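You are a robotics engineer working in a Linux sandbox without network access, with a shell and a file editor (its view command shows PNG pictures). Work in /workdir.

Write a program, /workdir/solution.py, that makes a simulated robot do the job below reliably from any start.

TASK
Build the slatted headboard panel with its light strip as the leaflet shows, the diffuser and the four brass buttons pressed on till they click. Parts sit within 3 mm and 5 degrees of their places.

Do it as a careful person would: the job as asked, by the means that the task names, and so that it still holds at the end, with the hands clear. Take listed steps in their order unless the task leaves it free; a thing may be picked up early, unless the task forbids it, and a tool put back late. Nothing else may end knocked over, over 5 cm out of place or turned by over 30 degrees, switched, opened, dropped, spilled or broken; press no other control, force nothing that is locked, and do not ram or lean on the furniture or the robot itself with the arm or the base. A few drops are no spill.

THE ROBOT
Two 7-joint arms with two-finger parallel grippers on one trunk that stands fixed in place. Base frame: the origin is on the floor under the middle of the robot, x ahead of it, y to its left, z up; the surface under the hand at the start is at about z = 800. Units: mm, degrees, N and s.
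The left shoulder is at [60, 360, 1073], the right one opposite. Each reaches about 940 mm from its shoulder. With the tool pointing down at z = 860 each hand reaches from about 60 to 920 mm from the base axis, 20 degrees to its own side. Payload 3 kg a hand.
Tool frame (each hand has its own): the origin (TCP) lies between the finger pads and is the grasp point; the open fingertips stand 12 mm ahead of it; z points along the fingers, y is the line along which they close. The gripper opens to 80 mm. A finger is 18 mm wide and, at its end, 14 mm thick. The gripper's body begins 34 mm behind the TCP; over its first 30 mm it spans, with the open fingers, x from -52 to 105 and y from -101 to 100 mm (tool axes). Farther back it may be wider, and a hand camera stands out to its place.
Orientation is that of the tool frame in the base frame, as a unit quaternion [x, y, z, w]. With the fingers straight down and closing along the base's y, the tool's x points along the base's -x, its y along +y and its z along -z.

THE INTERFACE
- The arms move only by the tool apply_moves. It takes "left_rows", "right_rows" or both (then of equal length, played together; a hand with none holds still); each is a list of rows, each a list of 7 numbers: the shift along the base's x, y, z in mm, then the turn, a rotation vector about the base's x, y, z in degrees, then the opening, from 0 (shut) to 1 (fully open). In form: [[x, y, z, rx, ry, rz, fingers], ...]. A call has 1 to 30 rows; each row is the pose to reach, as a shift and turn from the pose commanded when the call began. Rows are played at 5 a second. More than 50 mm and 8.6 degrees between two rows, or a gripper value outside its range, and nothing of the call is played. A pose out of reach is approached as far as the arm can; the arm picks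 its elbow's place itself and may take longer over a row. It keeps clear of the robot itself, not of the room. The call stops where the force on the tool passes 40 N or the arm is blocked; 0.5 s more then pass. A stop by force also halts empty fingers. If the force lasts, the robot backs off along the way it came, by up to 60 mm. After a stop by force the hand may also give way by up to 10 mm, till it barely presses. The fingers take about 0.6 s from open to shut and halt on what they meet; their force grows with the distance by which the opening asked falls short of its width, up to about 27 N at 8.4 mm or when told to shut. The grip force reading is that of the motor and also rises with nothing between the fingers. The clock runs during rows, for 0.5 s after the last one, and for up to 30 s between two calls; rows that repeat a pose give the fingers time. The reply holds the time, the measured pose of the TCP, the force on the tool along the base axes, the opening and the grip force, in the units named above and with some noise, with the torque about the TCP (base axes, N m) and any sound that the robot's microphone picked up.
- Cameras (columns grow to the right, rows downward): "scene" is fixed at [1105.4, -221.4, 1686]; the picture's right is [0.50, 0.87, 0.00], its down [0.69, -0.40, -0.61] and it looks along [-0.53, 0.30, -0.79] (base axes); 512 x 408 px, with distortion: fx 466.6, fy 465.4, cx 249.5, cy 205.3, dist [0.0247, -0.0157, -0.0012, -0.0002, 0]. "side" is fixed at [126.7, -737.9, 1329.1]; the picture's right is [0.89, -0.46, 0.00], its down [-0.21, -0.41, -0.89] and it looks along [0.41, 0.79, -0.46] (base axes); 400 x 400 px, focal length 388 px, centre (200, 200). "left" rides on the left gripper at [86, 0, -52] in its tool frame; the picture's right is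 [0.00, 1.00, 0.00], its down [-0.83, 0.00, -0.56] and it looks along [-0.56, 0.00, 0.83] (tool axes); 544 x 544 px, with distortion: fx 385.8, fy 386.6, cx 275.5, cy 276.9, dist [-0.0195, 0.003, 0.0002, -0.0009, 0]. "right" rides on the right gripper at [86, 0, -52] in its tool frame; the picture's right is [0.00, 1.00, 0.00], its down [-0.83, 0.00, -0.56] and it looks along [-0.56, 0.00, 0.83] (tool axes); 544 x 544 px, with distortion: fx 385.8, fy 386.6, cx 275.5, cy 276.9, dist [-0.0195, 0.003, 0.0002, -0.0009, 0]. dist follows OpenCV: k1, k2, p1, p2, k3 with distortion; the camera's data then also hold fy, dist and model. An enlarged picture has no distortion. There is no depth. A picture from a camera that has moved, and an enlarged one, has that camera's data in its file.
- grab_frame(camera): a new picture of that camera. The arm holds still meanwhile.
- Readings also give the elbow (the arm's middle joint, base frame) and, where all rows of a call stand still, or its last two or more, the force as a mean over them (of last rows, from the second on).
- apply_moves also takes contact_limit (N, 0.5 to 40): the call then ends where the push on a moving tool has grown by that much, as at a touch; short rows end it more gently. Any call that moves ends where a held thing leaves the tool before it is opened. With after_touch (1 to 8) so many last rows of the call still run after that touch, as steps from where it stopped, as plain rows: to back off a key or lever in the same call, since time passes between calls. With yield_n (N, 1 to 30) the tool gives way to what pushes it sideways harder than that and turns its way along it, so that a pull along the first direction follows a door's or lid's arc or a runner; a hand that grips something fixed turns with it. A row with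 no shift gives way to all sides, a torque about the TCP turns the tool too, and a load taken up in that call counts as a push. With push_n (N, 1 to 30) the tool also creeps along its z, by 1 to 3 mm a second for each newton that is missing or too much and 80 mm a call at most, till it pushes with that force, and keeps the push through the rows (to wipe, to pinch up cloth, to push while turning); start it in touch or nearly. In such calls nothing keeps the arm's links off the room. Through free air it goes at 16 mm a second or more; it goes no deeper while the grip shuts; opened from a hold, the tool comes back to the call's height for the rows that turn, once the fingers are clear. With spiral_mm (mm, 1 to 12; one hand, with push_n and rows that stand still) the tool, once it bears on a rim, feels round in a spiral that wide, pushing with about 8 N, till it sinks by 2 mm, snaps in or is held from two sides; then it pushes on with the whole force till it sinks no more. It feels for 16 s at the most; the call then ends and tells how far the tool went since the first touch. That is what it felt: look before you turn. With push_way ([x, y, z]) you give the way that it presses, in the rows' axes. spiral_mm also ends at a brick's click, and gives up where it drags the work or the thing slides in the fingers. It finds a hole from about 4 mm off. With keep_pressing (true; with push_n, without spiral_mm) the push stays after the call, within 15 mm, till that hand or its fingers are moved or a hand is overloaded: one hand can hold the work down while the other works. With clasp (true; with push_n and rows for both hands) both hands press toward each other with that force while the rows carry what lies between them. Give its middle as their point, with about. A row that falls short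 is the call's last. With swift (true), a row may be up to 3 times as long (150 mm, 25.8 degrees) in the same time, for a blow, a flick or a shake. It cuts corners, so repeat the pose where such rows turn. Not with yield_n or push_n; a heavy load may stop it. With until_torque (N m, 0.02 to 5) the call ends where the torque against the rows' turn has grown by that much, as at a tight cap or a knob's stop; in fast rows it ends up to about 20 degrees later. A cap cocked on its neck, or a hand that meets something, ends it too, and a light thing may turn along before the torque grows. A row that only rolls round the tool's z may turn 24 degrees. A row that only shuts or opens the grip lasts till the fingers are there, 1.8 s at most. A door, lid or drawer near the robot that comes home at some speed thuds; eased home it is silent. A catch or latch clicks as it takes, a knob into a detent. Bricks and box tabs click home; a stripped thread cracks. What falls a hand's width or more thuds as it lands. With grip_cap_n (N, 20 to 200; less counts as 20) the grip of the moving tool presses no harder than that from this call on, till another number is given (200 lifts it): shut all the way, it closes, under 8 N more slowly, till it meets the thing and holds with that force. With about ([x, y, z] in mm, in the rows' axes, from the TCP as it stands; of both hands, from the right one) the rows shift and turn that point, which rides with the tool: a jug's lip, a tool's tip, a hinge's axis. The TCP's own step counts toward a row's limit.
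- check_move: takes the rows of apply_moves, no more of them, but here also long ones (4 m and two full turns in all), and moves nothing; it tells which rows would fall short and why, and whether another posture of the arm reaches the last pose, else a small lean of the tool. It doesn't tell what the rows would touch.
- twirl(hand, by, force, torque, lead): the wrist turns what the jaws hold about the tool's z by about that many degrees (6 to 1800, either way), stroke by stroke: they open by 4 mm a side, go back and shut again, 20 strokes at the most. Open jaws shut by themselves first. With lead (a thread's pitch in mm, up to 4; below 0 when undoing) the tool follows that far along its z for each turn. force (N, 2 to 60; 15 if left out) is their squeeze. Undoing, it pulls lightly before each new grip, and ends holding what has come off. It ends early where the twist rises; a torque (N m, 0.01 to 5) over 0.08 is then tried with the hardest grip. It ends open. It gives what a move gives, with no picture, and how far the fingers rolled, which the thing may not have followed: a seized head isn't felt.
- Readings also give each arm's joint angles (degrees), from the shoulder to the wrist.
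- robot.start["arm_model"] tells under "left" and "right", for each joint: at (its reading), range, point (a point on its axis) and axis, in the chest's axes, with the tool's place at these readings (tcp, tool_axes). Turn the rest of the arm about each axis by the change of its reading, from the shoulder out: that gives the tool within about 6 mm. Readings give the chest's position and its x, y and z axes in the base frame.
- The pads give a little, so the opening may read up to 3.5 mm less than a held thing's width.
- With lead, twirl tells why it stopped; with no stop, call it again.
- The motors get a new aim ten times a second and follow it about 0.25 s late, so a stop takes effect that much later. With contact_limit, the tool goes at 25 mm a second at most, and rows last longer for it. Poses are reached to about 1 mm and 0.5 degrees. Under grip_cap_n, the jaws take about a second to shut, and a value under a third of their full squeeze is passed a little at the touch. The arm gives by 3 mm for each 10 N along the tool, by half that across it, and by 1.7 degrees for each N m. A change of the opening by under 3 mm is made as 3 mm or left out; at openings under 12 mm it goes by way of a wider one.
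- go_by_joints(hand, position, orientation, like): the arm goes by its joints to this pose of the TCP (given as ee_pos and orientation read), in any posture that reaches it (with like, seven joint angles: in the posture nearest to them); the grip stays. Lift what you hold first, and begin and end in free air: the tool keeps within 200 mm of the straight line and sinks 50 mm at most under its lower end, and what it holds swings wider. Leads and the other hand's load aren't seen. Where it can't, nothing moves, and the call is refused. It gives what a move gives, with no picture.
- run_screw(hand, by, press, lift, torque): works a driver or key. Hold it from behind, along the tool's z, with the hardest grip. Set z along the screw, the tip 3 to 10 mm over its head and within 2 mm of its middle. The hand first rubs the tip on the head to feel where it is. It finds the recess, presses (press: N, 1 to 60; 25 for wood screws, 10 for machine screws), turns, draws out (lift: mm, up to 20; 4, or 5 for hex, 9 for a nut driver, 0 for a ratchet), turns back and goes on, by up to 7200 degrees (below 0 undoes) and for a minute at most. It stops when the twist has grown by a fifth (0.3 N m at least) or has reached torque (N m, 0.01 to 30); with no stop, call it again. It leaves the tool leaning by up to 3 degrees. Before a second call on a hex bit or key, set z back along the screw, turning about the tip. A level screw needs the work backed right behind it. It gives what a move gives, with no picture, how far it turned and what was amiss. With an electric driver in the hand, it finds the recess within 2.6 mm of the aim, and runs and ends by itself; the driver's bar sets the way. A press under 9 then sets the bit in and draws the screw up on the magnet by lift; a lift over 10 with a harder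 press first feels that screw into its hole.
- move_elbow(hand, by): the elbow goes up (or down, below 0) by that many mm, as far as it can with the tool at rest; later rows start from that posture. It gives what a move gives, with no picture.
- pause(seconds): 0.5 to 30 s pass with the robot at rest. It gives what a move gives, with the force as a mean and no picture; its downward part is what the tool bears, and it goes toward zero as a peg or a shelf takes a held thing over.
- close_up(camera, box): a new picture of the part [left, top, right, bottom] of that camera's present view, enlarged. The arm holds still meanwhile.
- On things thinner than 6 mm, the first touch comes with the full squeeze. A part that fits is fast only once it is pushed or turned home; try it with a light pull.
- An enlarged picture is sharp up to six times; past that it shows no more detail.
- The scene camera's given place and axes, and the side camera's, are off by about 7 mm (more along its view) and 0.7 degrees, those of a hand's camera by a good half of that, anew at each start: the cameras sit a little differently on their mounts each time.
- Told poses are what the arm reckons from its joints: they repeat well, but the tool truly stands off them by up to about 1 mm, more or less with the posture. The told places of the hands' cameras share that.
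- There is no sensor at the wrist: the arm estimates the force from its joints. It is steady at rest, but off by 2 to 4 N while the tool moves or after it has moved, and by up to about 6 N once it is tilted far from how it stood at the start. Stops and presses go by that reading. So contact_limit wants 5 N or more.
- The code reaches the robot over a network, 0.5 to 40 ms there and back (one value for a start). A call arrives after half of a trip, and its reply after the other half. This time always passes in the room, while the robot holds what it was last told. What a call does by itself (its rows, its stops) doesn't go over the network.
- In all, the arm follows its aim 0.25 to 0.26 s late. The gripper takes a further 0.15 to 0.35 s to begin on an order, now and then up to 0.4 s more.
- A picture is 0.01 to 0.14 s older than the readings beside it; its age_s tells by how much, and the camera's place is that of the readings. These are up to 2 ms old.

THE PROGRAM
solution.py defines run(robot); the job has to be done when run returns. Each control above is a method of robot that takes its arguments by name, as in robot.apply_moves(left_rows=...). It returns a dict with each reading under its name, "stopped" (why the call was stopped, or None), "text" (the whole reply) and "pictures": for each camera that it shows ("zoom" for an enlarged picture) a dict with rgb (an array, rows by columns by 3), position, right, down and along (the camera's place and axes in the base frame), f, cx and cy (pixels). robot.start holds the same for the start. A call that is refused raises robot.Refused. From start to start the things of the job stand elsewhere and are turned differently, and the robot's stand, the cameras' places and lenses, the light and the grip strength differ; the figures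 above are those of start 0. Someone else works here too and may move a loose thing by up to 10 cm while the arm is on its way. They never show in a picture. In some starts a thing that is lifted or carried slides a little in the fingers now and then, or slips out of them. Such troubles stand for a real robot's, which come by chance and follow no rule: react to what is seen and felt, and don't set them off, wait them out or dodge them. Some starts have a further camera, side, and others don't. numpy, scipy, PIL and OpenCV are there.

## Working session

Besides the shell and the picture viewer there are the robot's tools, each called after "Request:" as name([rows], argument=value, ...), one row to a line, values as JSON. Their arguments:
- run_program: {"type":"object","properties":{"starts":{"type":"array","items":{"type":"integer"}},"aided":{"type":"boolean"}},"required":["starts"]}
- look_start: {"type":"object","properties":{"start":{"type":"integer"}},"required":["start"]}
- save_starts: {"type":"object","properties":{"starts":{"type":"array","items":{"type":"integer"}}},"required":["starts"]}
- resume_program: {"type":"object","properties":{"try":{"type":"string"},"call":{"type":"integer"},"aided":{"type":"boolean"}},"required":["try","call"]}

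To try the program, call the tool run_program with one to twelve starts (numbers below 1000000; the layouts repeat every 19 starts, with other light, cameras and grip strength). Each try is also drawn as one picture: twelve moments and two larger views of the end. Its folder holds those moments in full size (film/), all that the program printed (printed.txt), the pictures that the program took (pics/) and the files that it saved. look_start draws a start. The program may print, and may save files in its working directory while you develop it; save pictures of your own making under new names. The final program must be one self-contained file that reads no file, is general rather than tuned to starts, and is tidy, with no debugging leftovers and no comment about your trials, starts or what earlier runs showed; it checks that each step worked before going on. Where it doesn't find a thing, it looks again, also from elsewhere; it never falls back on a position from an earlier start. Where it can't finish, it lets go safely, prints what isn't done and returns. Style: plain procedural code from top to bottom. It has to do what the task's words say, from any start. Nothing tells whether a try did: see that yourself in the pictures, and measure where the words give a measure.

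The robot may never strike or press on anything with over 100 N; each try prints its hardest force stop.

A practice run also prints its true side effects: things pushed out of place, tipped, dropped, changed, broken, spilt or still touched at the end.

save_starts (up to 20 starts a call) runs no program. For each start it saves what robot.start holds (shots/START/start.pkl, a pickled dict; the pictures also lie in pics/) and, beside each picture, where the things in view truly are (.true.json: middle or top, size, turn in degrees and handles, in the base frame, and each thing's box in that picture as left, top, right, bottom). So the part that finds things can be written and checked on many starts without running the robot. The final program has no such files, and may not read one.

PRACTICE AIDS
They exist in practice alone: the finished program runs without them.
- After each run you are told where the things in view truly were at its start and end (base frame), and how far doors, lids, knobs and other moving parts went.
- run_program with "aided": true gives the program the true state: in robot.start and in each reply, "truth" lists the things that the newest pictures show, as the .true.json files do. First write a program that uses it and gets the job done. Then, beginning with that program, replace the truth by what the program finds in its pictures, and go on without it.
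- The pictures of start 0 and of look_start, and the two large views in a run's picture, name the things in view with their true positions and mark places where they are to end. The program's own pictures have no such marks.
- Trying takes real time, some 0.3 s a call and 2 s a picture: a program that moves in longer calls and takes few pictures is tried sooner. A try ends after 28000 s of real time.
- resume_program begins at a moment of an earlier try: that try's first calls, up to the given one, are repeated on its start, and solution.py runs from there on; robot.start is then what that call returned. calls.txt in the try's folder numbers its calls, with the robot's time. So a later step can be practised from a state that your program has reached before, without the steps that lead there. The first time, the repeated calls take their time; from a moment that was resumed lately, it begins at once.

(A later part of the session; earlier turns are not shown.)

View /workdir/runs/019_start92/film.png

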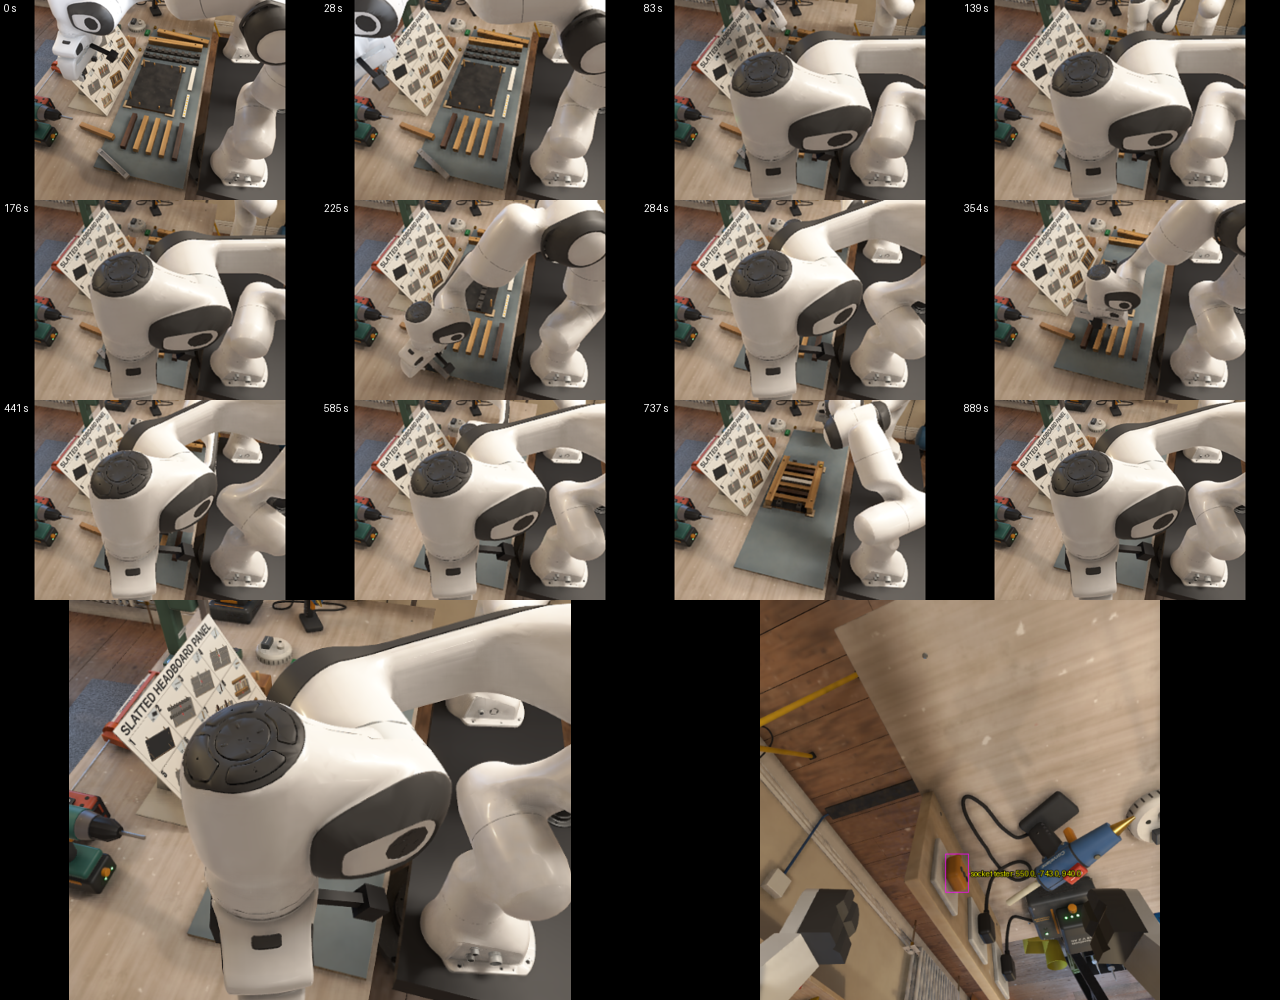

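```bash
cd /workdir && wc -l src/*.py && ls && cat build.py
```

```text
   77 src/a_base.py
  178 src/b_shapes.py
  195 src/c_fit.py
   59 src/d_panel.py
  252 src/e_find.py
   68 src/f_buttons.py
  272 src/g_arm.py
  236 src/h_survey.py
  198 src/i_plan.py
  210 src/j_handle.py
  181 src/k_seat.py
   60 src/z_run.py
 1986 total
build.py
d1.py
d2.py
d3.py
dbg.py
ed.py
lay.py
lib0.py
lib1.py
lib2.py
m1.py
m2.py
m3.py
m4.py
off.py
patch.py
pics
runs
shots
solution.py
src
start0
summ.py
t1.py
t10.py
t11.py
t12.py
t13.py
t14.py
t15.py
t16.py
t17.py
t18.py
t19.py
t2.py
t20.py
t21.py
t22.py
t3.py
t4.py
t5.py
t6.py
t7.py
t8.py
t9.py
tools.py
v
x_drill.py
x_gun.py
"""build.py [final] [stop=N] [resume=RUN:STEP] [extra=FILE] [key=value]"""
import sys,glob,base64,pickle,zlib
src=''.join(open(f).read() for f in sorted(glob.glob('/workdir/src/[a-z]_*.py')))
opt=dict(a.split('=') for a in sys.argv[1:] if '=' in a)
if 'final' in sys.argv: src=''.join(l for l in src.splitlines(True) if not l.rstrip().endswith('#DBG'))
else:
    O={k:eval(v) for k,v in opt.items() if k not in('resume','extra')}
    if 'resume' in opt:
        run,step=opt['resume'].split(':'); f=glob.glob(f'/workdir/runs/{run}*/state_{int(step):02d}.z')[0]
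        b=open(f,'rb').read(); O['state']=base64.b64encode(b).decode(); print('resume',f.split('/')[3],'call',pickle.loads(zlib.decompress(b))[0])
    src+=open('/workdir/dbg.py').read()+'OPT = %r\n'%O
    if 'extra' in opt: src+=open(opt['extra']).read()
open('/workdir/solution.py','w').write(src); compile(src,'solution.py','exec')
```

```bash
cd /workdir && cat src/a_base.py src/b_shapes.py
```

```text
"""Builds the slatted headboard panel with its light strip.

Lengths are in mm, angles in degrees and poses are 4 x 4 matrices. Once the panel is found,
all poses are given in its frame: origin in the middle of its top face, x away from the robot.
A part's own frame lies in the middle of its bounding box, x along the part and z up.
"""
from contextlib import suppress
from itertools import compress, islice, product

import cv2
import numpy as np
from scipy.ndimage import gaussian_filter1d, maximum_filter1d
from scipy.spatial.transform import Rotation

HANDS = ('left', 'right')
SIDE = {'left': 1, 'right': -1}
BOARD_LEVEL = -12.0
TABLE_LEVEL = -24.0
SHORT_DOWELS = [(x, y) for x in (-45, 45) for y in (-133, 133)]
TALL_DOWELS = [(x, y) for x in (-93, 93) for y in (-110, 110)]
NOTCH_PITCH = 36.0

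STATE = {}


# ---------------------------------------------------------------- poses

def shift(x=0.0, y=0.0, z=0.0):
    pose = np.eye(4)
    pose[:3, 3] = x, y, z
    return pose


def turn(x=0.0, y=0.0, z=0.0):
    """The pose that turns by this rotation vector."""
    pose = np.eye(4)
    pose[:3, :3] = Rotation.from_rotvec([x, y, z], degrees=True).as_matrix()
    return pose


def twist(values):
    return shift(*values[:3]) @ turn(*values[3:6])


def turn_vector(pose):
    return Rotation.from_matrix(pose[:3, :3]).as_rotvec(degrees=True)


def inverse(pose):
    return np.linalg.inv(pose)


def apply(pose, points):
    return np.asarray(points, float) @ pose[:3, :3].T + pose[:3, 3]


def length(vector):
    return np.linalg.norm(vector, axis=-1)


def heading(vector):
    return np.degrees(np.arctan2(vector[1], vector[0]))


def tilt_of(pose):
    return np.degrees(np.arccos(np.clip(pose[2, 2], -1, 1)))


def apart(a, b):
    """Distance and angle between two poses."""
    return length(a[:3, 3] - b[:3, 3]), length(turn_vector(a @ inverse(b)))


def lattice(*axes):
    return np.stack(np.meshgrid(*axes, indexing='ij'), -1).reshape(-1, len(axes)).astype(float)


# ---------------------------------------------------------------- shapes
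# An edge is a list of samples (point, direction); a box is (low corner, high corner).

def line(a, b):
    a, b = np.array(a, float), np.array(b, float)
    span = length(b - a)
    count = int(np.ceil(span / (3 if span < 45 else 6)))
    steps = (np.arange(count)[:, None] + 0.75) / (count + 0.5)
    return np.hstack([a + (b - a) * steps, np.tile((b - a) / span, (count, 1))])


def outline(corners):
    return [line(a, b) for a, b in zip(corners, corners[1:] + corners[:1])]


def rectangle(x, y, z, middle=0.0):
    return outline([(middle - x, -y, z), (middle + x, -y, z), (middle + x, y, z), (middle - x, y, z)])


def circle(x, y, z, radius, count=12):
    angle = np.arange(count) * 2 * np.pi / count
    cos, sin, zero = np.cos(angle), np.sin(angle), np.zeros(count)
    return np.stack([x + radius * cos, y + radius * sin, z + zero, -sin, cos, zero], 1)


def prism(profile, half):
    """The edges of an (x, z) profile drawn out along y."""
    edges = [line((x, -half, z), (x, half, z)) for x, z in profile]
    for y in (-half, half):
        edges += outline([(x, y, z) for x, z in profile])
    return edges


def box(x0, x1, y0, y1, z0, z1):
    return np.array([[x0, y0, z0], [x1, y1, z1]], float)


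def make_shape(size, edges, boxes, posts=()):
    """Posts are upright cylinders (x, y, radius, foot, top), whose outline depends on the view."""
    return {'size': np.array(size, float), 'edges': np.vstack(edges), 'boxes': np.array(boxes), 'posts': posts}


def bridge_shape(height, groove):
    """A slat or the channel: a bar with two notches underneath."""
    top, foot, notch = height / 2, -height / 2, 4 - height / 2
    underside = [(80, foot), (56.5, foot), (56.5, notch), (33.5, notch), (33.5, foot)]
    edges = prism([(-80, top), (80, top)] + underside + [(-x, z) for x, z in underside[::-1]], 10)
    boxes = [box(a, b, -10, 10, foot, top - groove) for a, b in ((-80, -56.5), (-33.5, 33.5), (56.5, 80))]
    boxes.append(box(-80, 80, -10, 10, notch, top - groove))
    if groove:
        edges += rectangle(65.5, 6.5, top) + rectangle(65.5, 6.5, top - groove)
        boxes += [box(-80, 80, a, a + 3.5, notch, top) for a in (-10, 6.5)]
        boxes += [box(a, a + 14.5, -10, 10, notch, top) for a in (-80, 65.5)]
    return make_shape((160, 20, height), edges, boxes)


def batten_shape():
    profile, teeth, last = [(-147.5, -10), (-147.5, 10)], [], -147.5
    for notch in range(-3, 4):
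        a, b = notch * NOTCH_PITCH - 10.3, notch * NOTCH_PITCH + 10.3
        profile += [(a - 1.5, 10), (a, 8.5), (a, 0), (b, 0), (b, 8.5), (b + 1.5, 10)]
        teeth.append(box(last, a, -11, 11, -10, 8.5))
        last = b
    edges = prism(profile + [(147.5, 10), (147.5, -10)], 11)
    edges += [circle(x, 0, z, 4.5) for x in (-133, 133) for z in (-10, 10)]
    teeth.append(box(last, 147.5, -11, 11, -10, 8.5))
    crowns = [tooth + [[1.5, 0, 0], [-1.5, 0, 1.5]] for tooth in teeth]
    return make_shape((295, 22, 20), edges, [box(-147.5, 147.5, -11, 11, -10, 0)] + teeth + crowns)


def rail_shape():
    """The lip points along +y."""
    edges = np.vstack(prism([(-16, -19), (-16, 19), (16, 19), (16, 15), (6, 15), (6, -19)], 150))
    holes = [circle(x, -5, z, 4.5, 16) for x in (-110, 110) for z in (-19, 19)]
    return make_shape((300, 32, 38), [edges[:, [1, 0, 2, 4, 3, 5]]] + holes,
                      [box(-150, 150, -16, 6, -19, 19), box(-150, 150, -16, 16, 15, 19)])


def plain_shape(size, marks):
    x, y, z = np.array(size) / 2
    return make_shape(size, prism([(-x, -z), (-x, z), (x, z), (x, -z)], y) + marks, [box(-x, x, -y, y, -z, z)])


def panel_shape():
    """The frame lies in the middle of the top face."""
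    posts = [(x, y, 4, 0, 11) for x, y in SHORT_DOWELS] + [(x, y, 4, 0, 45) for x, y in TALL_DOWELS]
    tips = [circle(x, y, top + 3, 2.4, 8) for x, y, _, _, top in posts]
    boxes = [box(x - 2.8, x + 2.8, y - 2.8, y + 2.8, 0, top) for x, y, _, _, top in posts]
    return make_shape((210, 300, 12), rectangle(105, 150, 0) + tips, boxes + [box(-105, 105, -150, 150, -12, 0)], posts)


def jig_shape():
    """The work board and the four corners that hold the panel, in the panel's frame."""
    corner = (box(75, 116, 150, 161, BOARD_LEVEL, 0), box(105, 116, 120, 161, BOARD_LEVEL, 0))
    corners = [np.sort(part * [x, y, 1], 0) for part in corner for x in (-1, 1) for y in (-1, 1)]
    return make_shape((340, 900, 12), rectangle(170, 450, BOARD_LEVEL, -40),
                      [box(-210, 130, -450, 450, TABLE_LEVEL, BOARD_LEVEL)] + corners)


def leaflet_shape():
    """The leaning card with its ruled boxes, and its foot plate. The frame lies in the middle of the lower edge."""
    def on_card(y, up):
        return up * 0.5, y, up * 0.866

    edges = outline([on_card(-210, 7), on_card(210, 7), on_card(210, 304), on_card(-210, 304)])
    edges += [line(on_card(-202, up), on_card(202, up)) for up in (14.5, 102, 190, 278)]
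    edges += [line(on_card(y, 15), on_card(y, 278)) for y in (-202, 101, 202)]
    steps = [box(up * 0.5 + 1, 160, -210, 210, 0, up * 0.866) for up in range(8, 305, 8)]
    return make_shape((160, 420, 264), edges, steps + [box(4, 200, -210, 210, 0, 3)])


def nose_shape(sections, rims):
    """The round nose of a tool that overhangs the bench. The frame lies in its tip, z along it."""
    posts = [(0, 0, radius, foot, top) for radius, foot, top in sections]
    boxes = [box(-0.7 * radius, 0.7 * radius, -0.7 * radius, 0.7 * radius, foot, top) for radius, foot, top in sections]
    return make_shape((56, 56, 260), [circle(0, 0, z, radius, 12 + int(1.5 * radius)) for z, radius in rims], boxes, posts)


def assembly_shape(parts):
    """The panel with these parts in their seats, as one shape."""
    panel = SHAPES['panel']
    edges, boxes = [panel['edges']], [panel['boxes']]
    for part in parts:
        shape, pose = SHAPES[part['kind']], part['pose']
        edges.append(np.hstack([apply(pose, shape['edges'][:, :3]), shape['edges'][:, 3:] @ pose[:3, :3].T]))
        boxes.append(np.sort(apply(pose, shape['boxes']), 1))
    return make_shape(panel['size'], edges, np.vstack(boxes), panel['posts'])


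LED_PLACES = (np.arange(8) - 3.5) * 15
SHAPES = {
    'panel': panel_shape(),
    'jig': jig_shape(),
    'leaflet': leaflet_shape(),
    'drill': nose_shape(((3.2, 0, 45), (20, 45, 100), (28, 100, 260)), ((0, 3.2), (45, 8.5), (92, 20.5), (113, 26))),
    'glue gun': nose_shape(((7, 0, 32), (15, 32, 85), (24, 85, 165), (6, 165, 240)), ((32, 10), (165, 20))),
    'batten': batten_shape(),
    'channel': bridge_shape(18, 5),
    'strip': plain_shape((130, 12, 10.6), [edge for x in LED_PLACES for edge in rectangle(3, 3, 5.6, x)]),
    'diffuser': plain_shape((160, 20, 9), rectangle(65.5, 6.5, -4.5)),
    'oak slat': bridge_shape(27, 0),
    'walnut slat': bridge_shape(27, 0),
    'rail': rail_shape(),
    'button': make_shape((18, 18, 15), [circle(0, 0, -7.5, 9, 28)],
                         [box(-x, x, -y, y, -7.5, 7.5) for x, y in ((8.5, 4), (7, 7), (4, 8.5))]),
}


def post_edges(eye, x, y, radius, foot, top):
    toward = np.arctan2(eye[1] - y, eye[0] - x)
    spread = np.arccos(min(radius / np.hypot(eye[0] - x, eye[1] - y), 1))
    rims = [(x + radius * np.cos(angle), y + radius * np.sin(angle)) for angle in (toward - spread, toward + spread)]
    return [line((*rim, foot), (*rim, top)) for rim in rims]


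def button_edges(eye):
    """What this eye sees of a button: the rims of its base, hole and dome, and its outline."""
    base, shoulder = SHAPES['button']['edges'], circle(0, 0, 3.7, 9, 28)
    outward = base[:, :3] * [1 / 9, 1 / 9, 0]
    side_seen = ((eye - base[:, :3]) * outward).sum(1) > 0
    dome_seen = ((eye - shoulder[:, :3]) * (outward + [0, 0, 1])).sum(1) > 0
    edges = [base[side_seen | (eye[2] < -7.5)], shoulder[side_seen | dome_seen]]
    if np.hypot(*eye[:2]) > 0.2 * length(eye):
        edges += post_edges(eye, 0, 0, 9, -7.5, 3.7)
    if eye[2] < -0.25 * length(eye):
        edges.append(circle(0, 0, -7.5, 4.2, 20))
    axes = np.linalg.svd([eye - [0, 0, -5]])[2][[1, 2, 0]]
    dome = circle(0, 0, 0, 12.5, 40).reshape(-1, 2, 3) @ axes + [[0, 0, -5], [0, 0, 0]]
    return np.vstack(edges + [dome[dome[:, 0, 2] > 4.5].reshape(-1, 6)])


def finger_boxes(gap):
    """Both fingers in the tool frame."""
    steps = ((14, -6, 12), (18, -15, -6), (22, -24, -15), (26, -34, -24))
    one = [box(-9, 9, gap / 2, gap / 2 + thickness, back, front) for thickness, back, front in steps]
    return np.array(one + [np.sort(part * [1, -1, 1], 0) for part in one])
```

```bash
cd /workdir && cat src/c_fit.py src/d_panel.py src/f_buttons.py
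```

```text
# ---------------------------------------------------------------- fitting shapes to pictures

def make_view(hand, picture, tool, gap):
    told = shift(*picture['position'])
    left, _, right = np.linalg.svd(np.array([picture['right'], picture['down'], picture['along']]).T)
    told[:3, :3] = left @ right
    told = STATE['frame'][hand] @ told
    image = cv2.GaussianBlur(picture['rgb'].astype(np.float32), (0, 0), 0.7)
    return {'hand': hand, 'told': told, 'eye': told @ STATE['mount'][hand], 'tool': tool, 'gap': gap,
            'image': image, 'faint': 1.5 + 2 * np.median(length(np.diff(image, axis=1))),
            'focal': np.array([picture['f'], picture.get('fy') or picture['f']]),
            'centre': np.array([picture['cx'], picture['cy']]) - 0.5,
            'lens': np.zeros(5) if picture.get('dist') is None else np.array(picture['dist'])}


def pixels(view, points):
    """Where points given in the camera's frame lie in the picture."""
    x, y = (points[..., axis] / np.maximum(points[..., 2], 1) for axis in (0, 1))
    k1, k2, p1, p2, _ = view['lens']
    square = np.minimum(x * x + y * y, 2)
    scale = 1 + k1 * square + k2 * square ** 2
    bent = [x * scale + 2 * p1 * x * y + p2 * (square + 2 * x * x), y * scale + p1 * (square + 2 * y * y) + 2 * p2 * x * y]
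    return view['centre'] + view['focal'] * np.stack(bent, -1)


def project(view, points):
    return pixels(view, apply(inverse(view['eye']), points))


def ground_point(view, point, level):
    """Where the line of sight through the point meets this level."""
    eye = view['eye'][:3, 3]
    return eye + (point - eye) * (level - eye[2]) / (point[..., 2:] - eye[2])


def sample(image, spots):
    flat = spots.reshape(len(spots), -1, 2).astype(np.float32)
    values = cv2.remap(image, flat[..., 0], flat[..., 1], cv2.INTER_LINEAR, borderMode=cv2.BORDER_REPLICATE)
    return values.reshape(spots.shape[:-1] + image.shape[2:])


def behind(points, eye, pose, boxes, grow=-0.15):
    """Which points the boxes hide from the eye."""
    start = apply(inverse(pose), points)[:, None]
    ray = apply(inverse(pose), eye) - start + 1e-9
    a, b = (boxes[:, 0] - grow - start) / ray, (boxes[:, 1] + grow - start) / ray
    return (np.maximum(np.minimum(a, b).max(2), 0) < np.minimum(np.maximum(a, b).min(2), 1)).any(1)


def in_sight(view, points, things=()):
    """Which points are in the picture and hidden neither by the fingers nor by these things."""
    spots, eye = project(view, points), view['eye'][:3, 3]
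    seen = (spots.min(1) > 4) & (spots.max(1) < view['image'].shape[0] - 5)
    seen &= ~behind(points, eye, view['tool'], finger_boxes(view['gap'] + 1), 1)
    for thing in things:
        seen &= ~behind(points, eye, thing['pose'], SHAPES[thing['kind']]['boxes'])
    return seen


def visible_edges(view, kind, pose, others):
    """The samples of a shape's edges that this view shows, in the shape's frame."""
    eye, shape = apply(inverse(pose), view['eye'][:3, 3]), SHAPES[kind]
    if kind == 'button':
        edges = button_edges(eye)
    else:
        edges = np.vstack([shape['edges']] + [edge for post in shape['posts'] for edge in post_edges(eye, *post)])
        others = [{'kind': kind, 'pose': pose}, *others]
    ray = eye - edges[:, :3]
    across = length(np.cross(ray, edges[:, 3:])) > 0.25 * length(ray)
    return edges[across & in_sight(view, apply(pose, edges[:, :3]), others)]


def trace_edges(view, kind, pose, reach, others=()):
    """Samples the picture's contrast across each visible edge, reach mm to either side."""
    edges = visible_edges(view, kind, pose, others)
    if len(edges) < 3:
        return None
    relative = inverse(view['eye']) @ pose
    points = edges[:, :3]
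    spots = pixels(view, apply(relative, points))
    along = pixels(view, apply(relative, points + 0.2 * edges[:, 3:])) - spots
    along /= length(along)[:, None]
    normal = along[:, ::-1] * [-1, 1]
    scale = view['focal'][0] / np.maximum(apply(relative, points)[:, 2], 30)
    half = int(2 * min(max(reach * np.median(scale), 2), 70)) + 4
    steps = np.arange(-half - 1, half + 2) / 2
    grid = (spots[:, None, None] + steps[:, None, None] * normal[:, None, None]
            + np.array([-1.5, 0, 1.5])[:, None] * along[:, None, None])
    colours = sample(view['image'], grid).mean(2)
    contrast = length(colours[:, 2:] - colours[:, :-2])
    crest = (contrast / (maximum_filter1d(contrast, 7, axis=1) + 1e-6)) ** 4
    moved = [pixels(view, apply(relative @ twist(0.01 * step), points)) for step in np.eye(6)]
    slopes = np.stack([((other - spots) * normal).sum(1) / 0.01 for other in moved], 1)
    return {'view': view, 'points': points, 'lengthwise': abs(edges[:, 3]) > 0.99, 'spots': spots, 'normal': normal,
            'scale': scale, 'half': half, 'slopes': slopes, 'contrast': contrast,
            'ridge': crest * contrast ** 2 / (contrast ** 2 + view['faint'] ** 2)}


def nearest_crests(trace, reach):
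    """Offset in pixels, and weight, of the likeliest crest near each edge sample."""
    contrast, half = trace['contrast'], trace['half']
    steps = np.arange(-half + 1, half) / 2
    peak = (contrast[:, 1:-1] >= contrast[:, 2:]) & (contrast[:, 1:-1] >= contrast[:, :-2])
    width = np.maximum(0.6 * reach * trace['scale'], 1.0)[:, None]
    merit = peak * np.minimum(contrast[:, 1:-1], 20) * np.exp(-0.5 * (steps / width) ** 2)
    rows, best = np.arange(len(merit)), merit.argmax(1)
    before, at, after = (contrast[rows, best + step] for step in range(3))
    offset = steps[best] + 0.25 * (before - after) / np.minimum(before - 2 * at + after, -1e-6)
    return offset, (merit.max(1) > 1.2) * np.minimum(at / 12, 1)


def traces_of(views, kind, pose, reach, others):
    traces = [trace_edges(view, kind, pose, reach, others) for view in views]
    return [trace for trace in traces if trace]


def search_pose(views, kind, pose, spread, others=()):
    """The pose, within about this spread of shifts and turns, whose edges meet most contrast."""
    spread = np.array(spread, float)
    size = SHAPES[kind]['size']
    sweeps = spread * [1, 1, 1, size[1] / 115, size[0] / 170, size[0] / 170]
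    traces = traces_of(views, kind, pose, 2.2 * sweeps.max(), others)
    if not traces:
        return pose
    random = np.random.default_rng(0)
    elite, cover = np.zeros((1, 6)), np.diag(spread ** 2)
    coarseness = min(800 ** (-sweeps.max() / sweeps.sum()), 0.1)
    for stage in range(5 if coarseness > 0.02 else 2):
        tries = elite[random.integers(len(elite), size=800)] + random.multivariate_normal(np.zeros(6), cover, 800)
        tries = np.vstack([elite, tries])
        score = -0.5 * ((tries / (spread + 1e-6)) ** 2).sum(1)
        for trace in traces:
            ridge = gaussian_filter1d(trace['ridge'], max(coarseness * 0.65 ** stage * trace['half'], 1.2), axis=1)
            ridge = np.pad(ridge - ridge.mean(1, keepdims=True), ((0, 0), (1, 1)))
            index = np.clip(2 * trace['slopes'] @ tries.T + trace['half'] + 1.5, 0, ridge.shape[1] - 1).astype(int)
            score += np.take_along_axis(ridge, index, 1).sum(0)
        elite = tries[np.argsort(-score)[:25]]
        cover = 0.3 * np.cov(elite.T) + 0.1 * cover
    return pose @ twist(elite[0])


def polish_pose(views, kind, pose, spread, others=(), reaches=(2, 1.2, 0.8)):
    """Least squares on the nearest crests; the spread says how far the given pose is trusted."""
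    firmness, total = 1 / (np.array(spread, float) + 1e-4) ** 2, np.zeros(6)
    for reach in reaches:
        traces = traces_of(views, kind, pose, reach, others)
        if not traces:
            break
        offset, weight = np.hstack([nearest_crests(trace, reach) for trace in traces])
        slopes = np.vstack([trace['slopes'] for trace in traces])
        noise = np.hstack([np.maximum(0.2 * reach * trace['scale'], 0.4) for trace in traces])
        step = np.zeros(6)
        for _ in range(5):
            trust = weight / (noise ** 2 + (offset - slopes @ step) ** 2) / 4
            step = np.linalg.solve((slopes.T * trust) @ slopes + np.diag(firmness),
                                   slopes.T @ (trust * offset) - firmness * total)
        pose, total = pose @ twist(step), total + step
    return pose


def support(views, kind, pose, others=()):
    """How clearly (0 to 1) the pictures show each visible edge sample, and which samples run lengthwise."""
    values, lengthwise = [np.zeros(0)], [np.zeros(0, bool)]
    for trace in traces_of(views, kind, pose, 1, others):
        slack = int(round(2 * max(0.75, 0.3 * np.median(trace['scale']))))
        values.append(trace['ridge'][:, trace['half'] - slack:trace['half'] + slack + 1].max(1))
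        lengthwise.append(trace['lengthwise'])
    return np.hstack(values), np.hstack(lengthwise)


def share(values):
    """The mean, a little lower where the values are few."""
    return values.sum() / (len(values) + 2)


def clarity(views, kind, pose, others=()):
    """How far the pictures bear out both the long and the short edges of a shape."""
    values, lengthwise = support(views, kind, pose, others)
    return share(values) if kind == 'button' else np.sqrt(share(values[lengthwise]) * share(values[~lengthwise]))


def fit_pose(views, kind, pose, spread, others=()):
    return polish_pose(views, kind, search_pose(views, kind, pose, spread, others), spread, others)


def top_view(view, middle, half, step, others=()):
    """The picture laid onto a level square, rows along x. Also returns the points, and which are in sight."""
    offsets = np.arange(-half, half + step / 2, step)
    points = lattice(middle[0] + offsets, middle[1] + offsets, [middle[2]]).reshape(len(offsets), -1, 3)
    coarse = ground_point(view, points[::4, ::4], TABLE_LEVEL)
    seen = in_sight(view, coarse.reshape(-1, 3), others).reshape(coarse.shape[:2]).astype(np.uint8)
    seen = cv2.resize(cv2.erode(seen, None), points.shape[:2], interpolation=cv2.INTER_NEAREST) > 0
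    return sample(view['image'], project(view, points)), points, seen


# ---------------------------------------------------------------- the panel and the cameras' mounts

def spot_panel(view, middle):
    """The panel is the dark rectangle with a bright rim. Returns its rough pose, or None."""
    step, half = 3.0, 420
    image, _, seen = top_view(view, middle, half, step)
    light = np.log(image.mean(2) + 8)
    best_score, best_pose = 0.25, None
    for yaw in range(-90, 90, 3):
        spin = cv2.getRotationMatrix2D((half / step, half / step), -yaw, 1)
        turned, shown = (cv2.warpAffine(layer.astype(np.float32), spin, seen.shape) for layer in (light, seen))
        inner = cv2.blur(turned, (96, 66))
        rough = np.sqrt(np.maximum(cv2.blur(turned ** 2, (96, 66)) - inner ** 2, 0))
        long_rim, short_rim = cv2.blur(turned, (100, 3)), cv2.blur(turned, (3, 70))
        rims = [np.roll(long_rim, way * 37, 0) for way in (-1, 1)] + [np.roll(short_rim, way * 52, 1) for way in (-1, 1)]
        score = (0.5 * np.min(rims, 0) + 0.5 * np.mean(rims, 0) - inner - rough) * (cv2.blur(shown, (104, 74)) > 0.9)
        row, column = np.unravel_index(score.argmax(), score.shape)
        if score.max() > best_score:
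            best_score = score.max()
            best_pose = shift(*middle) @ turn(z=yaw) @ shift(row * step - half, column * step - half)
    return best_pose


def calibrate(hand, views, panel):
    """Finds how the hand's camera sits on its mount, and the panel's pose as this hand reckons it."""
    poses = [fit_pose([view], 'panel', panel, (6, 6, 4, 0.4, 0.4, 0.8)) for view in views]
    good = [support([view], 'panel', pose)[0].sum() > 60 for view, pose in zip(views, poses)]
    views, poses = ([item for item, keep in zip(items, good) if keep] for items in (views, poses))
    if len(views) < 3:
        return None
    spread = np.array([6, 6, 6, 0.6, 0.6, 0.6, 20, 20, 5, 0.02, 0.02, 3] + [0.3, 0.3, 0.3, 0.04, 0.04, 0.04] * len(views))
    values = np.zeros(len(spread))

    def relative(values, index):
        eye = views[index]['told'] @ twist(values[:6] + values[12 + 6 * index:18 + 6 * index])
        return inverse(eye) @ panel @ twist(values[6:12])

    for reach in (1.5, 1.5, 1):
        traces = [trace_edges(view, 'panel', pose, reach) for view, pose in zip(views, poses)]
        offset, weight = np.hstack([nearest_crests(trace, reach) for trace in traces])

        def misses(values):
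            return np.hstack([((pixels(trace['view'], apply(relative(values, index), trace['points']))
                                - trace['spots']) * trace['normal']).sum(1) for index, trace in enumerate(traces)]) - offset

        for noise in (5, 1.5, 0.5, 0.4):
            miss = misses(values)
            slopes = np.stack([(misses(values + 0.01 * step) - miss) / 0.01 for step in np.eye(len(values))], 1)
            trust = weight / (noise ** 2 + miss ** 2) / 2
            values -= np.linalg.solve((slopes.T * trust) @ slopes + np.diag(spread ** -2.0),
                                      slopes.T @ (trust * miss) + values / spread ** 2)
        poses = [view['eye'] @ relative(values, index) for index, view in enumerate(views)]
    STATE['mount'][hand] = twist(values[:6])
    for view in views:
        view['eye'] = view['told'] @ STATE['mount'][hand]
    STATE['dbg'] = values, miss, weight  #DBG
    return panel @ twist(values[6:12])


def brass(shades):
    return (np.clip((shades[..., 2] - 0.45) / 0.2, 0, 1) * (shades[..., 1] > 0.1)).astype(np.float32)


def brass_view(view):
    """The view with its colours weighed so that brass stands out and its glints don't."""
    image = (shade_of(view, view['image']) * [20, 30, 100]).astype(np.float32)
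    return {**view, 'image': image, 'faint': 3 + 2 * np.median(length(np.diff(image, axis=1)))}


def spot_buttons(view, middle, half, others):
    """Points on the lines of sight to round, brass-coloured patches."""
    image, points, seen = top_view(view, (*middle[:2], BOARD_LEVEL), half, 1.0, others)
    match = brass(shade_of(view, image)) * seen * on_bench(points, 60)
    radius = length(lattice(*[range(-18, 19)] * 2)).reshape(37, 37)
    disc, ring = radius < 8.5, (radius > 14) & (radius < 18)
    score = cv2.filter2D(match, -1, (disc / disc.sum() - ring / ring.sum()).astype(np.float32))
    spots = []
    while score.max() > 0.4 and len(spots) < 8:
        spots.append(points[np.unravel_index(score.argmax(), score.shape)])
        score[length(points - spots[-1]) < 15] = 0
    return spots


def fit_button(views, place, others=()):
    """Tries the button standing, lying, leaning and upside down. Returns the best pose."""
    leans = [(0, 0), (180, 0)] + [(lean, yaw) for lean in (45, 90, 135) for yaw in range(0, 360, 45)]
    best, best_merit = shift(*place), -np.inf
    for lean, yaw in leans:
        pose = shift(*place) @ turn(z=yaw) @ turn(y=lean)
        pose = search_pose(views, 'button', pose, (2, 2, 2, 0, 0, 0), others)
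        give = 1 if lean % 180 == 0 else 15
        pose = polish_pose(views, 'button', pose, (2, 2, 2, give, give, 0), others, (3, 2, 1.2, 0.8))
        merit = (support(views, 'button', pose, others)[0] - 0.55).sum() + 2 * (lean == 0)
        if merit > best_merit:
            best, best_merit = pose, merit
    return best


def find_buttons(views, middle, half, known):
    """The buttons that the views show around the middle, apart from the known things."""
    heights, others = relief([*STATE['fixed'], *known]), [*STATE['screens'], *known]
    masks = [other for other in others if other['kind'] != 'button' and not (other['placed'] and over_panel(middle))]
    tinted, found = [brass_view(view) for view in views], []

    def is_new(place):
        return all(length(place - other['pose'][:3, 3]) > 11 for other in [*found, *known] if other['kind'] == 'button')

    for view in views:
        for spot in spot_buttons(view, middle, half, masks):
            sight = ground_point(view, spot, np.arange(70.0, TABLE_LEVEL, -1)[:, None])
            rests = abs(sight[:, 2] - 8 - heights[cells(sight)]) < 0.6
            place = sight[np.argmax(rests if rests.any() else sight[:, 2] - 8 < heights[cells(sight)])]
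            if not all(is_new(point) for point in place + [[0, 0, 0], [0, 0, -6]]):
                continue
            button = make_thing('button', fit_button(tinted, place, others))
            button['clarity'] = clarity(tinted, 'button', button['pose'], others)
            core = button['pose'][:3, 3] + lattice(*[(-4, 0, 4)] * 3)
            shades = np.vstack([shade_of(view, colours) for view, colours in zip(views, colours_at(views, core, others))])
            if button['clarity'] > 0.5 and share(brass(shades)) > 0.6 and is_new(button['pose'][:3, 3]):
                found.append(button)
    return found


def edge_views(kind, views):
    return [brass_view(view) for view in views] if kind == 'button' else views
```

```bash
cd /workdir && cat src/e_find.py
```

```text
# ---------------------------------------------------------------- the bench as a relief map

CELL = 2.0
MAP_CORNER = np.array([-500.0, -900.0])
MAP_CELLS = (550, 900)
TALL_THINGS = 330.0  # the far side of the bench, from this x on
KEEP_OUT = (((TALL_THINGS, -900), (600, 900)), ((40, -900), (600, -630)))  # where the workshop's tools stand


def make_thing(kind, pose):
    """The misses of a part are the poses at which taking it has failed."""
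    return {'kind': kind, 'pose': pose, 'placed': False, 'misses': []}


def skin(boxes, step):
    """Points all over the faces of these boxes."""
    points = []
    for low, high in boxes:
        axes = [np.linspace(a, b, int(np.ceil((b - a) / step)) + 1) for a, b in zip(low, high)]
        points += [lattice(*[axis[[0, -1]] if i == flat else axis for i, axis in enumerate(axes)]) for flat in range(3)]
    return np.vstack(points)


def cells(points):
    index = np.rint((points[..., :2] - MAP_CORNER) / CELL).astype(int)
    return tuple(np.clip(index[..., axis], 0, MAP_CELLS[axis] - 1) for axis in (0, 1))


def relief(things):
    """The height of the highest surface in each cell."""
    heights = np.full(MAP_CELLS, TABLE_LEVEL, np.float32)
    for thing in things:
        for low, high in SHAPES[thing['kind']]['boxes']:
            corners = apply(thing['pose'], lattice(*zip(low, high)))
            for face in ((0, 1, 3, 2), (4, 5, 7, 6), (0, 1, 5, 4), (2, 3, 7, 6), (0, 2, 6, 4), (1, 3, 7, 5)):
                raise_face(heights, corners[list(face)])
    return heights


def raise_face(heights, corners):
    normal = np.cross(corners[1] - corners[0], corners[3] - corners[0])
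    if abs(normal[2]) < 0.2 * length(normal):
        return
    rows, columns = cells(corners)
    window = heights[rows.min():rows.max() + 1, columns.min():columns.max() + 1]
    inside = np.zeros(window.shape, np.uint8)
    cv2.fillConvexPoly(inside, np.stack([columns - columns.min(), rows - rows.min()], 1).astype(np.int32), 1)
    x, y = (np.indices(window.shape).T + [rows.min(), columns.min()]).T * CELL + (MAP_CORNER - corners[0, :2])[:, None, None]
    level = np.minimum(corners[0, 2] - (normal[0] * x + normal[1] * y) / normal[2], corners[:, 2].max())
    np.maximum(window, np.where(inside, level, TABLE_LEVEL), out=window)


def stance(kind, pose):
    """The part's frame rolled in quarter turns till z points up, and the part's size along those axes."""
    quarter = int(np.argmax([(pose @ turn(x=90 * count))[2, 2] for count in range(4)]))
    size = SHAPES[kind]['size']
    return pose @ turn(x=90 * quarter), size[[0, 2, 1]] if quarter % 2 else size


LEANS = lattice(range(-30, 31, 3), range(-24, 25))
LEAN_TURNS = Rotation.from_euler('xy', LEANS, degrees=True).as_matrix()


def resting_pose(heights, frame, size):
    """How a bar of this size would come to lie, with the place and heading of the frame."""
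    flat = shift(*frame[:2, 3]) @ turn(z=heading(frame[:, 0]))
    sole = lattice(np.linspace(-0.49, 0.49, 41), [-0.42, 0, 0.42], [-0.5]) * size
    floor = heights[cells(apply(flat, sole))]
    if np.ptp(floor) < 0.5:
        return shift(z=floor.max() + size[2] / 2) @ flat
    soles = apply(flat, sole @ LEAN_TURNS.transpose(0, 2, 1))
    levels = (heights[cells(soles)] - soles[..., 2]).max(1)
    best = np.argmin(levels + 0.02 * abs(LEANS).sum(1))
    return shift(z=levels[best]) @ flat @ turn(y=LEANS[best, 1]) @ turn(x=LEANS[best, 0])


# ---------------------------------------------------------------- finding the parts
# A shade is (brightness, redness, yellowness) in logarithms, relative to the work board.

SHADES = {
    'table': ((-0.1, 0.20, 0.15), (0.55, 0.04, 0.04)),
    'board': ((-0.2, 0.0, 0.0), (0.70, 0.04, 0.04)),
    'panel': ((-1.05, 0.11, 0.04), (0.20, 0.06, 0.06)),
    'batten': ((-0.68, 0.12, 0.06), (0.30, 0.05, 0.05)),
    'channel': ((-0.1, 0.12, 0.05), (0.45, 0.055, 0.055)),
    'strip': ((0.48, 0.09, 0.12), (0.32, 0.12, 0.30)),
    'diffuser': ((0.55, 0.04, 0.02), (0.30, 0.07, 0.07)),
    'oak slat': ((-0.1, 0.34, 0.46), (0.45, 0.08, 0.10)),
    'walnut slat': ((-0.55, 0.29, 0.15), (0.35, 0.09, 0.08)),
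    'rail': ((-0.1, 0.34, 0.46), (0.45, 0.08, 0.10)),
}
BAR_FAMILIES = (('rail', 'batten'), ('oak slat', 'walnut slat', 'channel', 'diffuser'), ('strip',))
DOUBTFUL, SURE = 0.45, 0.7  # grades of clarity


def colours_at(views, points, others=()):
    """The colours of the points, once for each view that shows them."""
    return [sample(view['image'], project(view, points)[None])[0][in_sight(view, points, others)] for view in views]


def board_colour(views):
    return np.median(np.vstack(colours_at(views, lattice([-122, -128, -134], range(-100, 101, 10), [BOARD_LEVEL]))), 0)


def shade_of(view, colours):
    red, green, blue = np.moveaxis(np.log((np.maximum(colours, 0) + 3) / (STATE['tint'][view['hand']] + 3)), -1, 0)
    return np.stack([(red + green + blue) / 3, red - green, green - blue], -1)


def likeness(shades, name):
    mean, spread = SHADES[name]
    return (1 / (1 + (((shades - mean) / spread) ** 2).sum(-1) ** 2 / 16)).astype(np.float32)


def off_board(points):
    return (abs(points[..., :2] - [-40, 0]) - [170, 450]).max(-1)


def on_bench(points, margin=0):
    return (points[..., 0] > -235) & (points[..., 0] < TALL_THINGS - margin) & (abs(points[..., 1]) < 620)


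def over_panel(point):
    return (abs(point[:2]) < [125, 170]).all()


def foreground(view, middle, half, others):
    """How unlike the bare floor each point around the middle looks, the points, and which are in sight.

    Known things are left out. In a look at the panel, the bars seated on it count as floor.
    """
    is_floor = [over_panel(middle) and other['placed'] and other['kind'] in SHADES for other in others]
    masks = [other for other, floor in zip(others, is_floor) if not floor]
    image, points, seen = top_view(view, (*middle[:2], 0), half, CELL, masks)
    shades = shade_of(view, cv2.blur(image, (2, 2)))
    on_board = off_board(ground_point(view, points, BOARD_LEVEL))
    on_panel = (abs(points[..., :2]) - [105, 150]).max(-1)
    bare = [likeness(shades, 'table') * (on_board > -5), likeness(shades, 'board') * (on_board < 5),
            likeness(shades, 'panel') * (on_panel < 5)]
    for bar in compress(others, is_floor):
        bounds = np.array([[-0.5], [0.5]]) * SHAPES[bar['kind']]['size']
        covered = behind(points.reshape(-1, 3), view['eye'][:3, 3], bar['pose'], bounds[None], 2)
        bare.append(likeness(shades, bar['kind']) * covered.reshape(seen.shape))
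    return ((1 - np.max(bare, 0)) * seen * on_bench(points)).astype(np.float32), points, seen


def spot_bars(view, odd, points, size, heights):
    """Rough poses of the patches of this size in a foreground map."""
    centre, long, wide = (len(odd) - 1) / 2, int(size[0] / CELL), int(size[1] / CELL)
    best, best_yaw = np.zeros(odd.shape), np.zeros(odd.shape)
    for yaw in np.arange(0, 180, 480 / size[0]):
        spin = cv2.getRotationMatrix2D((centre, centre), -yaw, 1)
        turned = cv2.warpAffine(odd, spin, odd.shape)
        inner, flank, cap = (cv2.blur(turned, kernel) for kernel in ((wide, long), (3, long), (wide, 6)))
        flanks = np.roll(flank, wide // 2 + 7, 1) + np.roll(flank, -wide // 2 - 7, 1)
        caps = np.roll(cap, long // 2 + 7, 0) + np.roll(cap, -long // 2 - 7, 0)
        score = cv2.warpAffine(inner - 0.3 * flanks - 0.2 * caps, spin, odd.shape, flags=cv2.WARP_INVERSE_MAP | 1)
        best_yaw[score > best] = yaw
        best = np.maximum(best, score)
    poses, tips = [], [(-size[0] / 2, 0, 0), (size[0] / 2, 0, 0)]
    while best.max() > 0.35 and len(poses) < 12:
        peak = np.unravel_index(best.argmax(), best.shape)
        flat = shift(*points[peak]) @ turn(z=best_yaw[peak])
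        local = abs(apply(inverse(flat), points))
        best[(local[..., 0] < 0.6 * size[0]) & (local[..., 1] < 0.5 * size[1] + 8)] = 0
        ends = apply(flat, tips)
        for _ in range(3):
            pose = resting_pose(heights, shift(*ends.mean(0)) @ turn(z=heading(ends[1] - ends[0])), size)
            ends = ground_point(view, ends, apply(pose, tips)[:, 2:])
        poses.append(pose)
    return poses


def colour_match(views, kind, pose, others=()):
    """How well (0 to 1) the upper face has this kind's colour."""
    frame, size = stance(kind, pose)
    across = 0.36 if kind == 'strip' else 0.15
    points = apply(frame, lattice(np.linspace(-0.46, 0.46, 25), [-across, across], [0.5]) * size)
    match = np.hstack([likeness(shade_of(view, colours), kind) for view, colours in zip(views, colours_at(views, points, others))])
    return match.mean() if len(match) > 5 else 0.0


def fit_resting(views, kind, pose, heights, others=()):
    """Fits a bar that lies on the side that it lies on in this pose: across, lengthwise, then all over."""
    for give in ((0, 3.5, 0, 0, 0, 2), (12, 0, 0, 0, 0, 0), (1, 1.2, 0.5, 0.5, 0.2, 0.6)):
        frame, size = stance(kind, pose)
        pose = resting_pose(heights, frame, size) @ inverse(frame) @ pose
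        if kind == 'rail' and pose[2, 1] < -0.7:  # on its lip, a rail leans
            pose = shift(z=-4.9) @ pose @ turn(x=16.4)
        frame = stance(kind, pose)[0]
        if tilt_of(frame) > 0.5 and give[1]:
            give = np.add(give, (0, 0, 1, 3, 0.7, 0))
        spread = abs(np.kron(np.eye(2), (inverse(pose) @ frame)[:3, :3])) @ give
        pose = search_pose(views, kind, pose, spread, others)
    return polish_pose(views, kind, pose, spread, others)


def fit_bar(views, kind, rough, heights, others=()):
    """Tries the bar on each of its sides, and free of the floor where that fits poorly."""
    frame = stance(kind, rough)[0]
    best, best_merit = rough, 0.0
    for roll in (0, 90, -90, 180, 0):
        for yaw in (0, 180) if kind == 'rail' else (0,):
            pose = fit_resting(views, kind, frame @ turn(z=yaw) @ turn(x=roll), heights, others)
            merit = clarity(views, kind, pose, others) - 0.03 * (roll != 0) - 0.03 * (roll == 180)
            if merit > best_merit:
                best, best_merit = pose, merit
        if not 0.25 < best_merit < 0.82:
            return best
        frame = stance(kind, best)[0]
    if best_merit < 0.62:
        pose = fit_pose(views, kind, best, (4, 4, 4, 8, 3, 2), others)
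        if clarity(views, kind, pose, others) > best_merit + 0.18:
            return pose
    return best


def overlap(a, b):
    """The share of a's axis that runs through b."""
    axis = apply(inverse(b['pose']) @ a['pose'], lattice(np.linspace(-0.45, 0.45, 15), [0], [0]) * SHAPES[a['kind']]['size'])
    return (abs(axis) < SHAPES[b['kind']]['size'] / 2 + [0, 4, 2]).all(1).mean()


def rated_bar(views, kind, pose, others):
    colour = colour_match(views, kind, pose, others)
    return {**make_thing(kind, pose), 'colour': colour, 'clarity': clarity(views, kind, pose, others) * min(colour + 0.3, 1)}


def find_bars(views, kinds, middle, half, known, hints=()):
    """The bars of these kinds that the views show around the middle or near the hints, apart from the known things."""
    heights, others, guesses = relief([*STATE['fixed'], *known]), [*STATE['screens'], *known], []
    for hint in hints:
        pose = fit_pose(views, hint['kind'], hint['pose'], (2, 2, 2, 2, 1, 1), others)
        guesses.append(rated_bar(views, hint['kind'], pose, others))
    for view in views:
        odd, points, _ = foreground(view, middle, half, others)
        for family in BAR_FAMILIES:
            wanted = [kind for kind in family if kind in kinds]
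            for pose in spot_bars(view, odd, points, SHAPES[wanted[-1]]['size'], heights) if wanted else ():
                for kind in wanted:
                    explained = any(other['clarity'] > 0.8 and overlap(make_thing(kind, pose), other) > 0.6 for other in guesses)
                    if not explained and colour_match([view], kind, pose) > 0.4:
                        guesses.append(rated_bar(views, kind, fit_bar(views, kind, pose, heights, others), others))
    STATE['dbg'] = guesses  #DBG
    found = []
    for guess in sorted(guesses, key=lambda guess: -guess['clarity'] - 0.2 * guess['colour']):
        is_new = all(overlap(guess, other) <= 0.3 for other in [*found, *known])
        if is_new and guess['clarity'] > DOUBTFUL and guess['colour'] > 0.5:
            found.append(guess)
    return found
```

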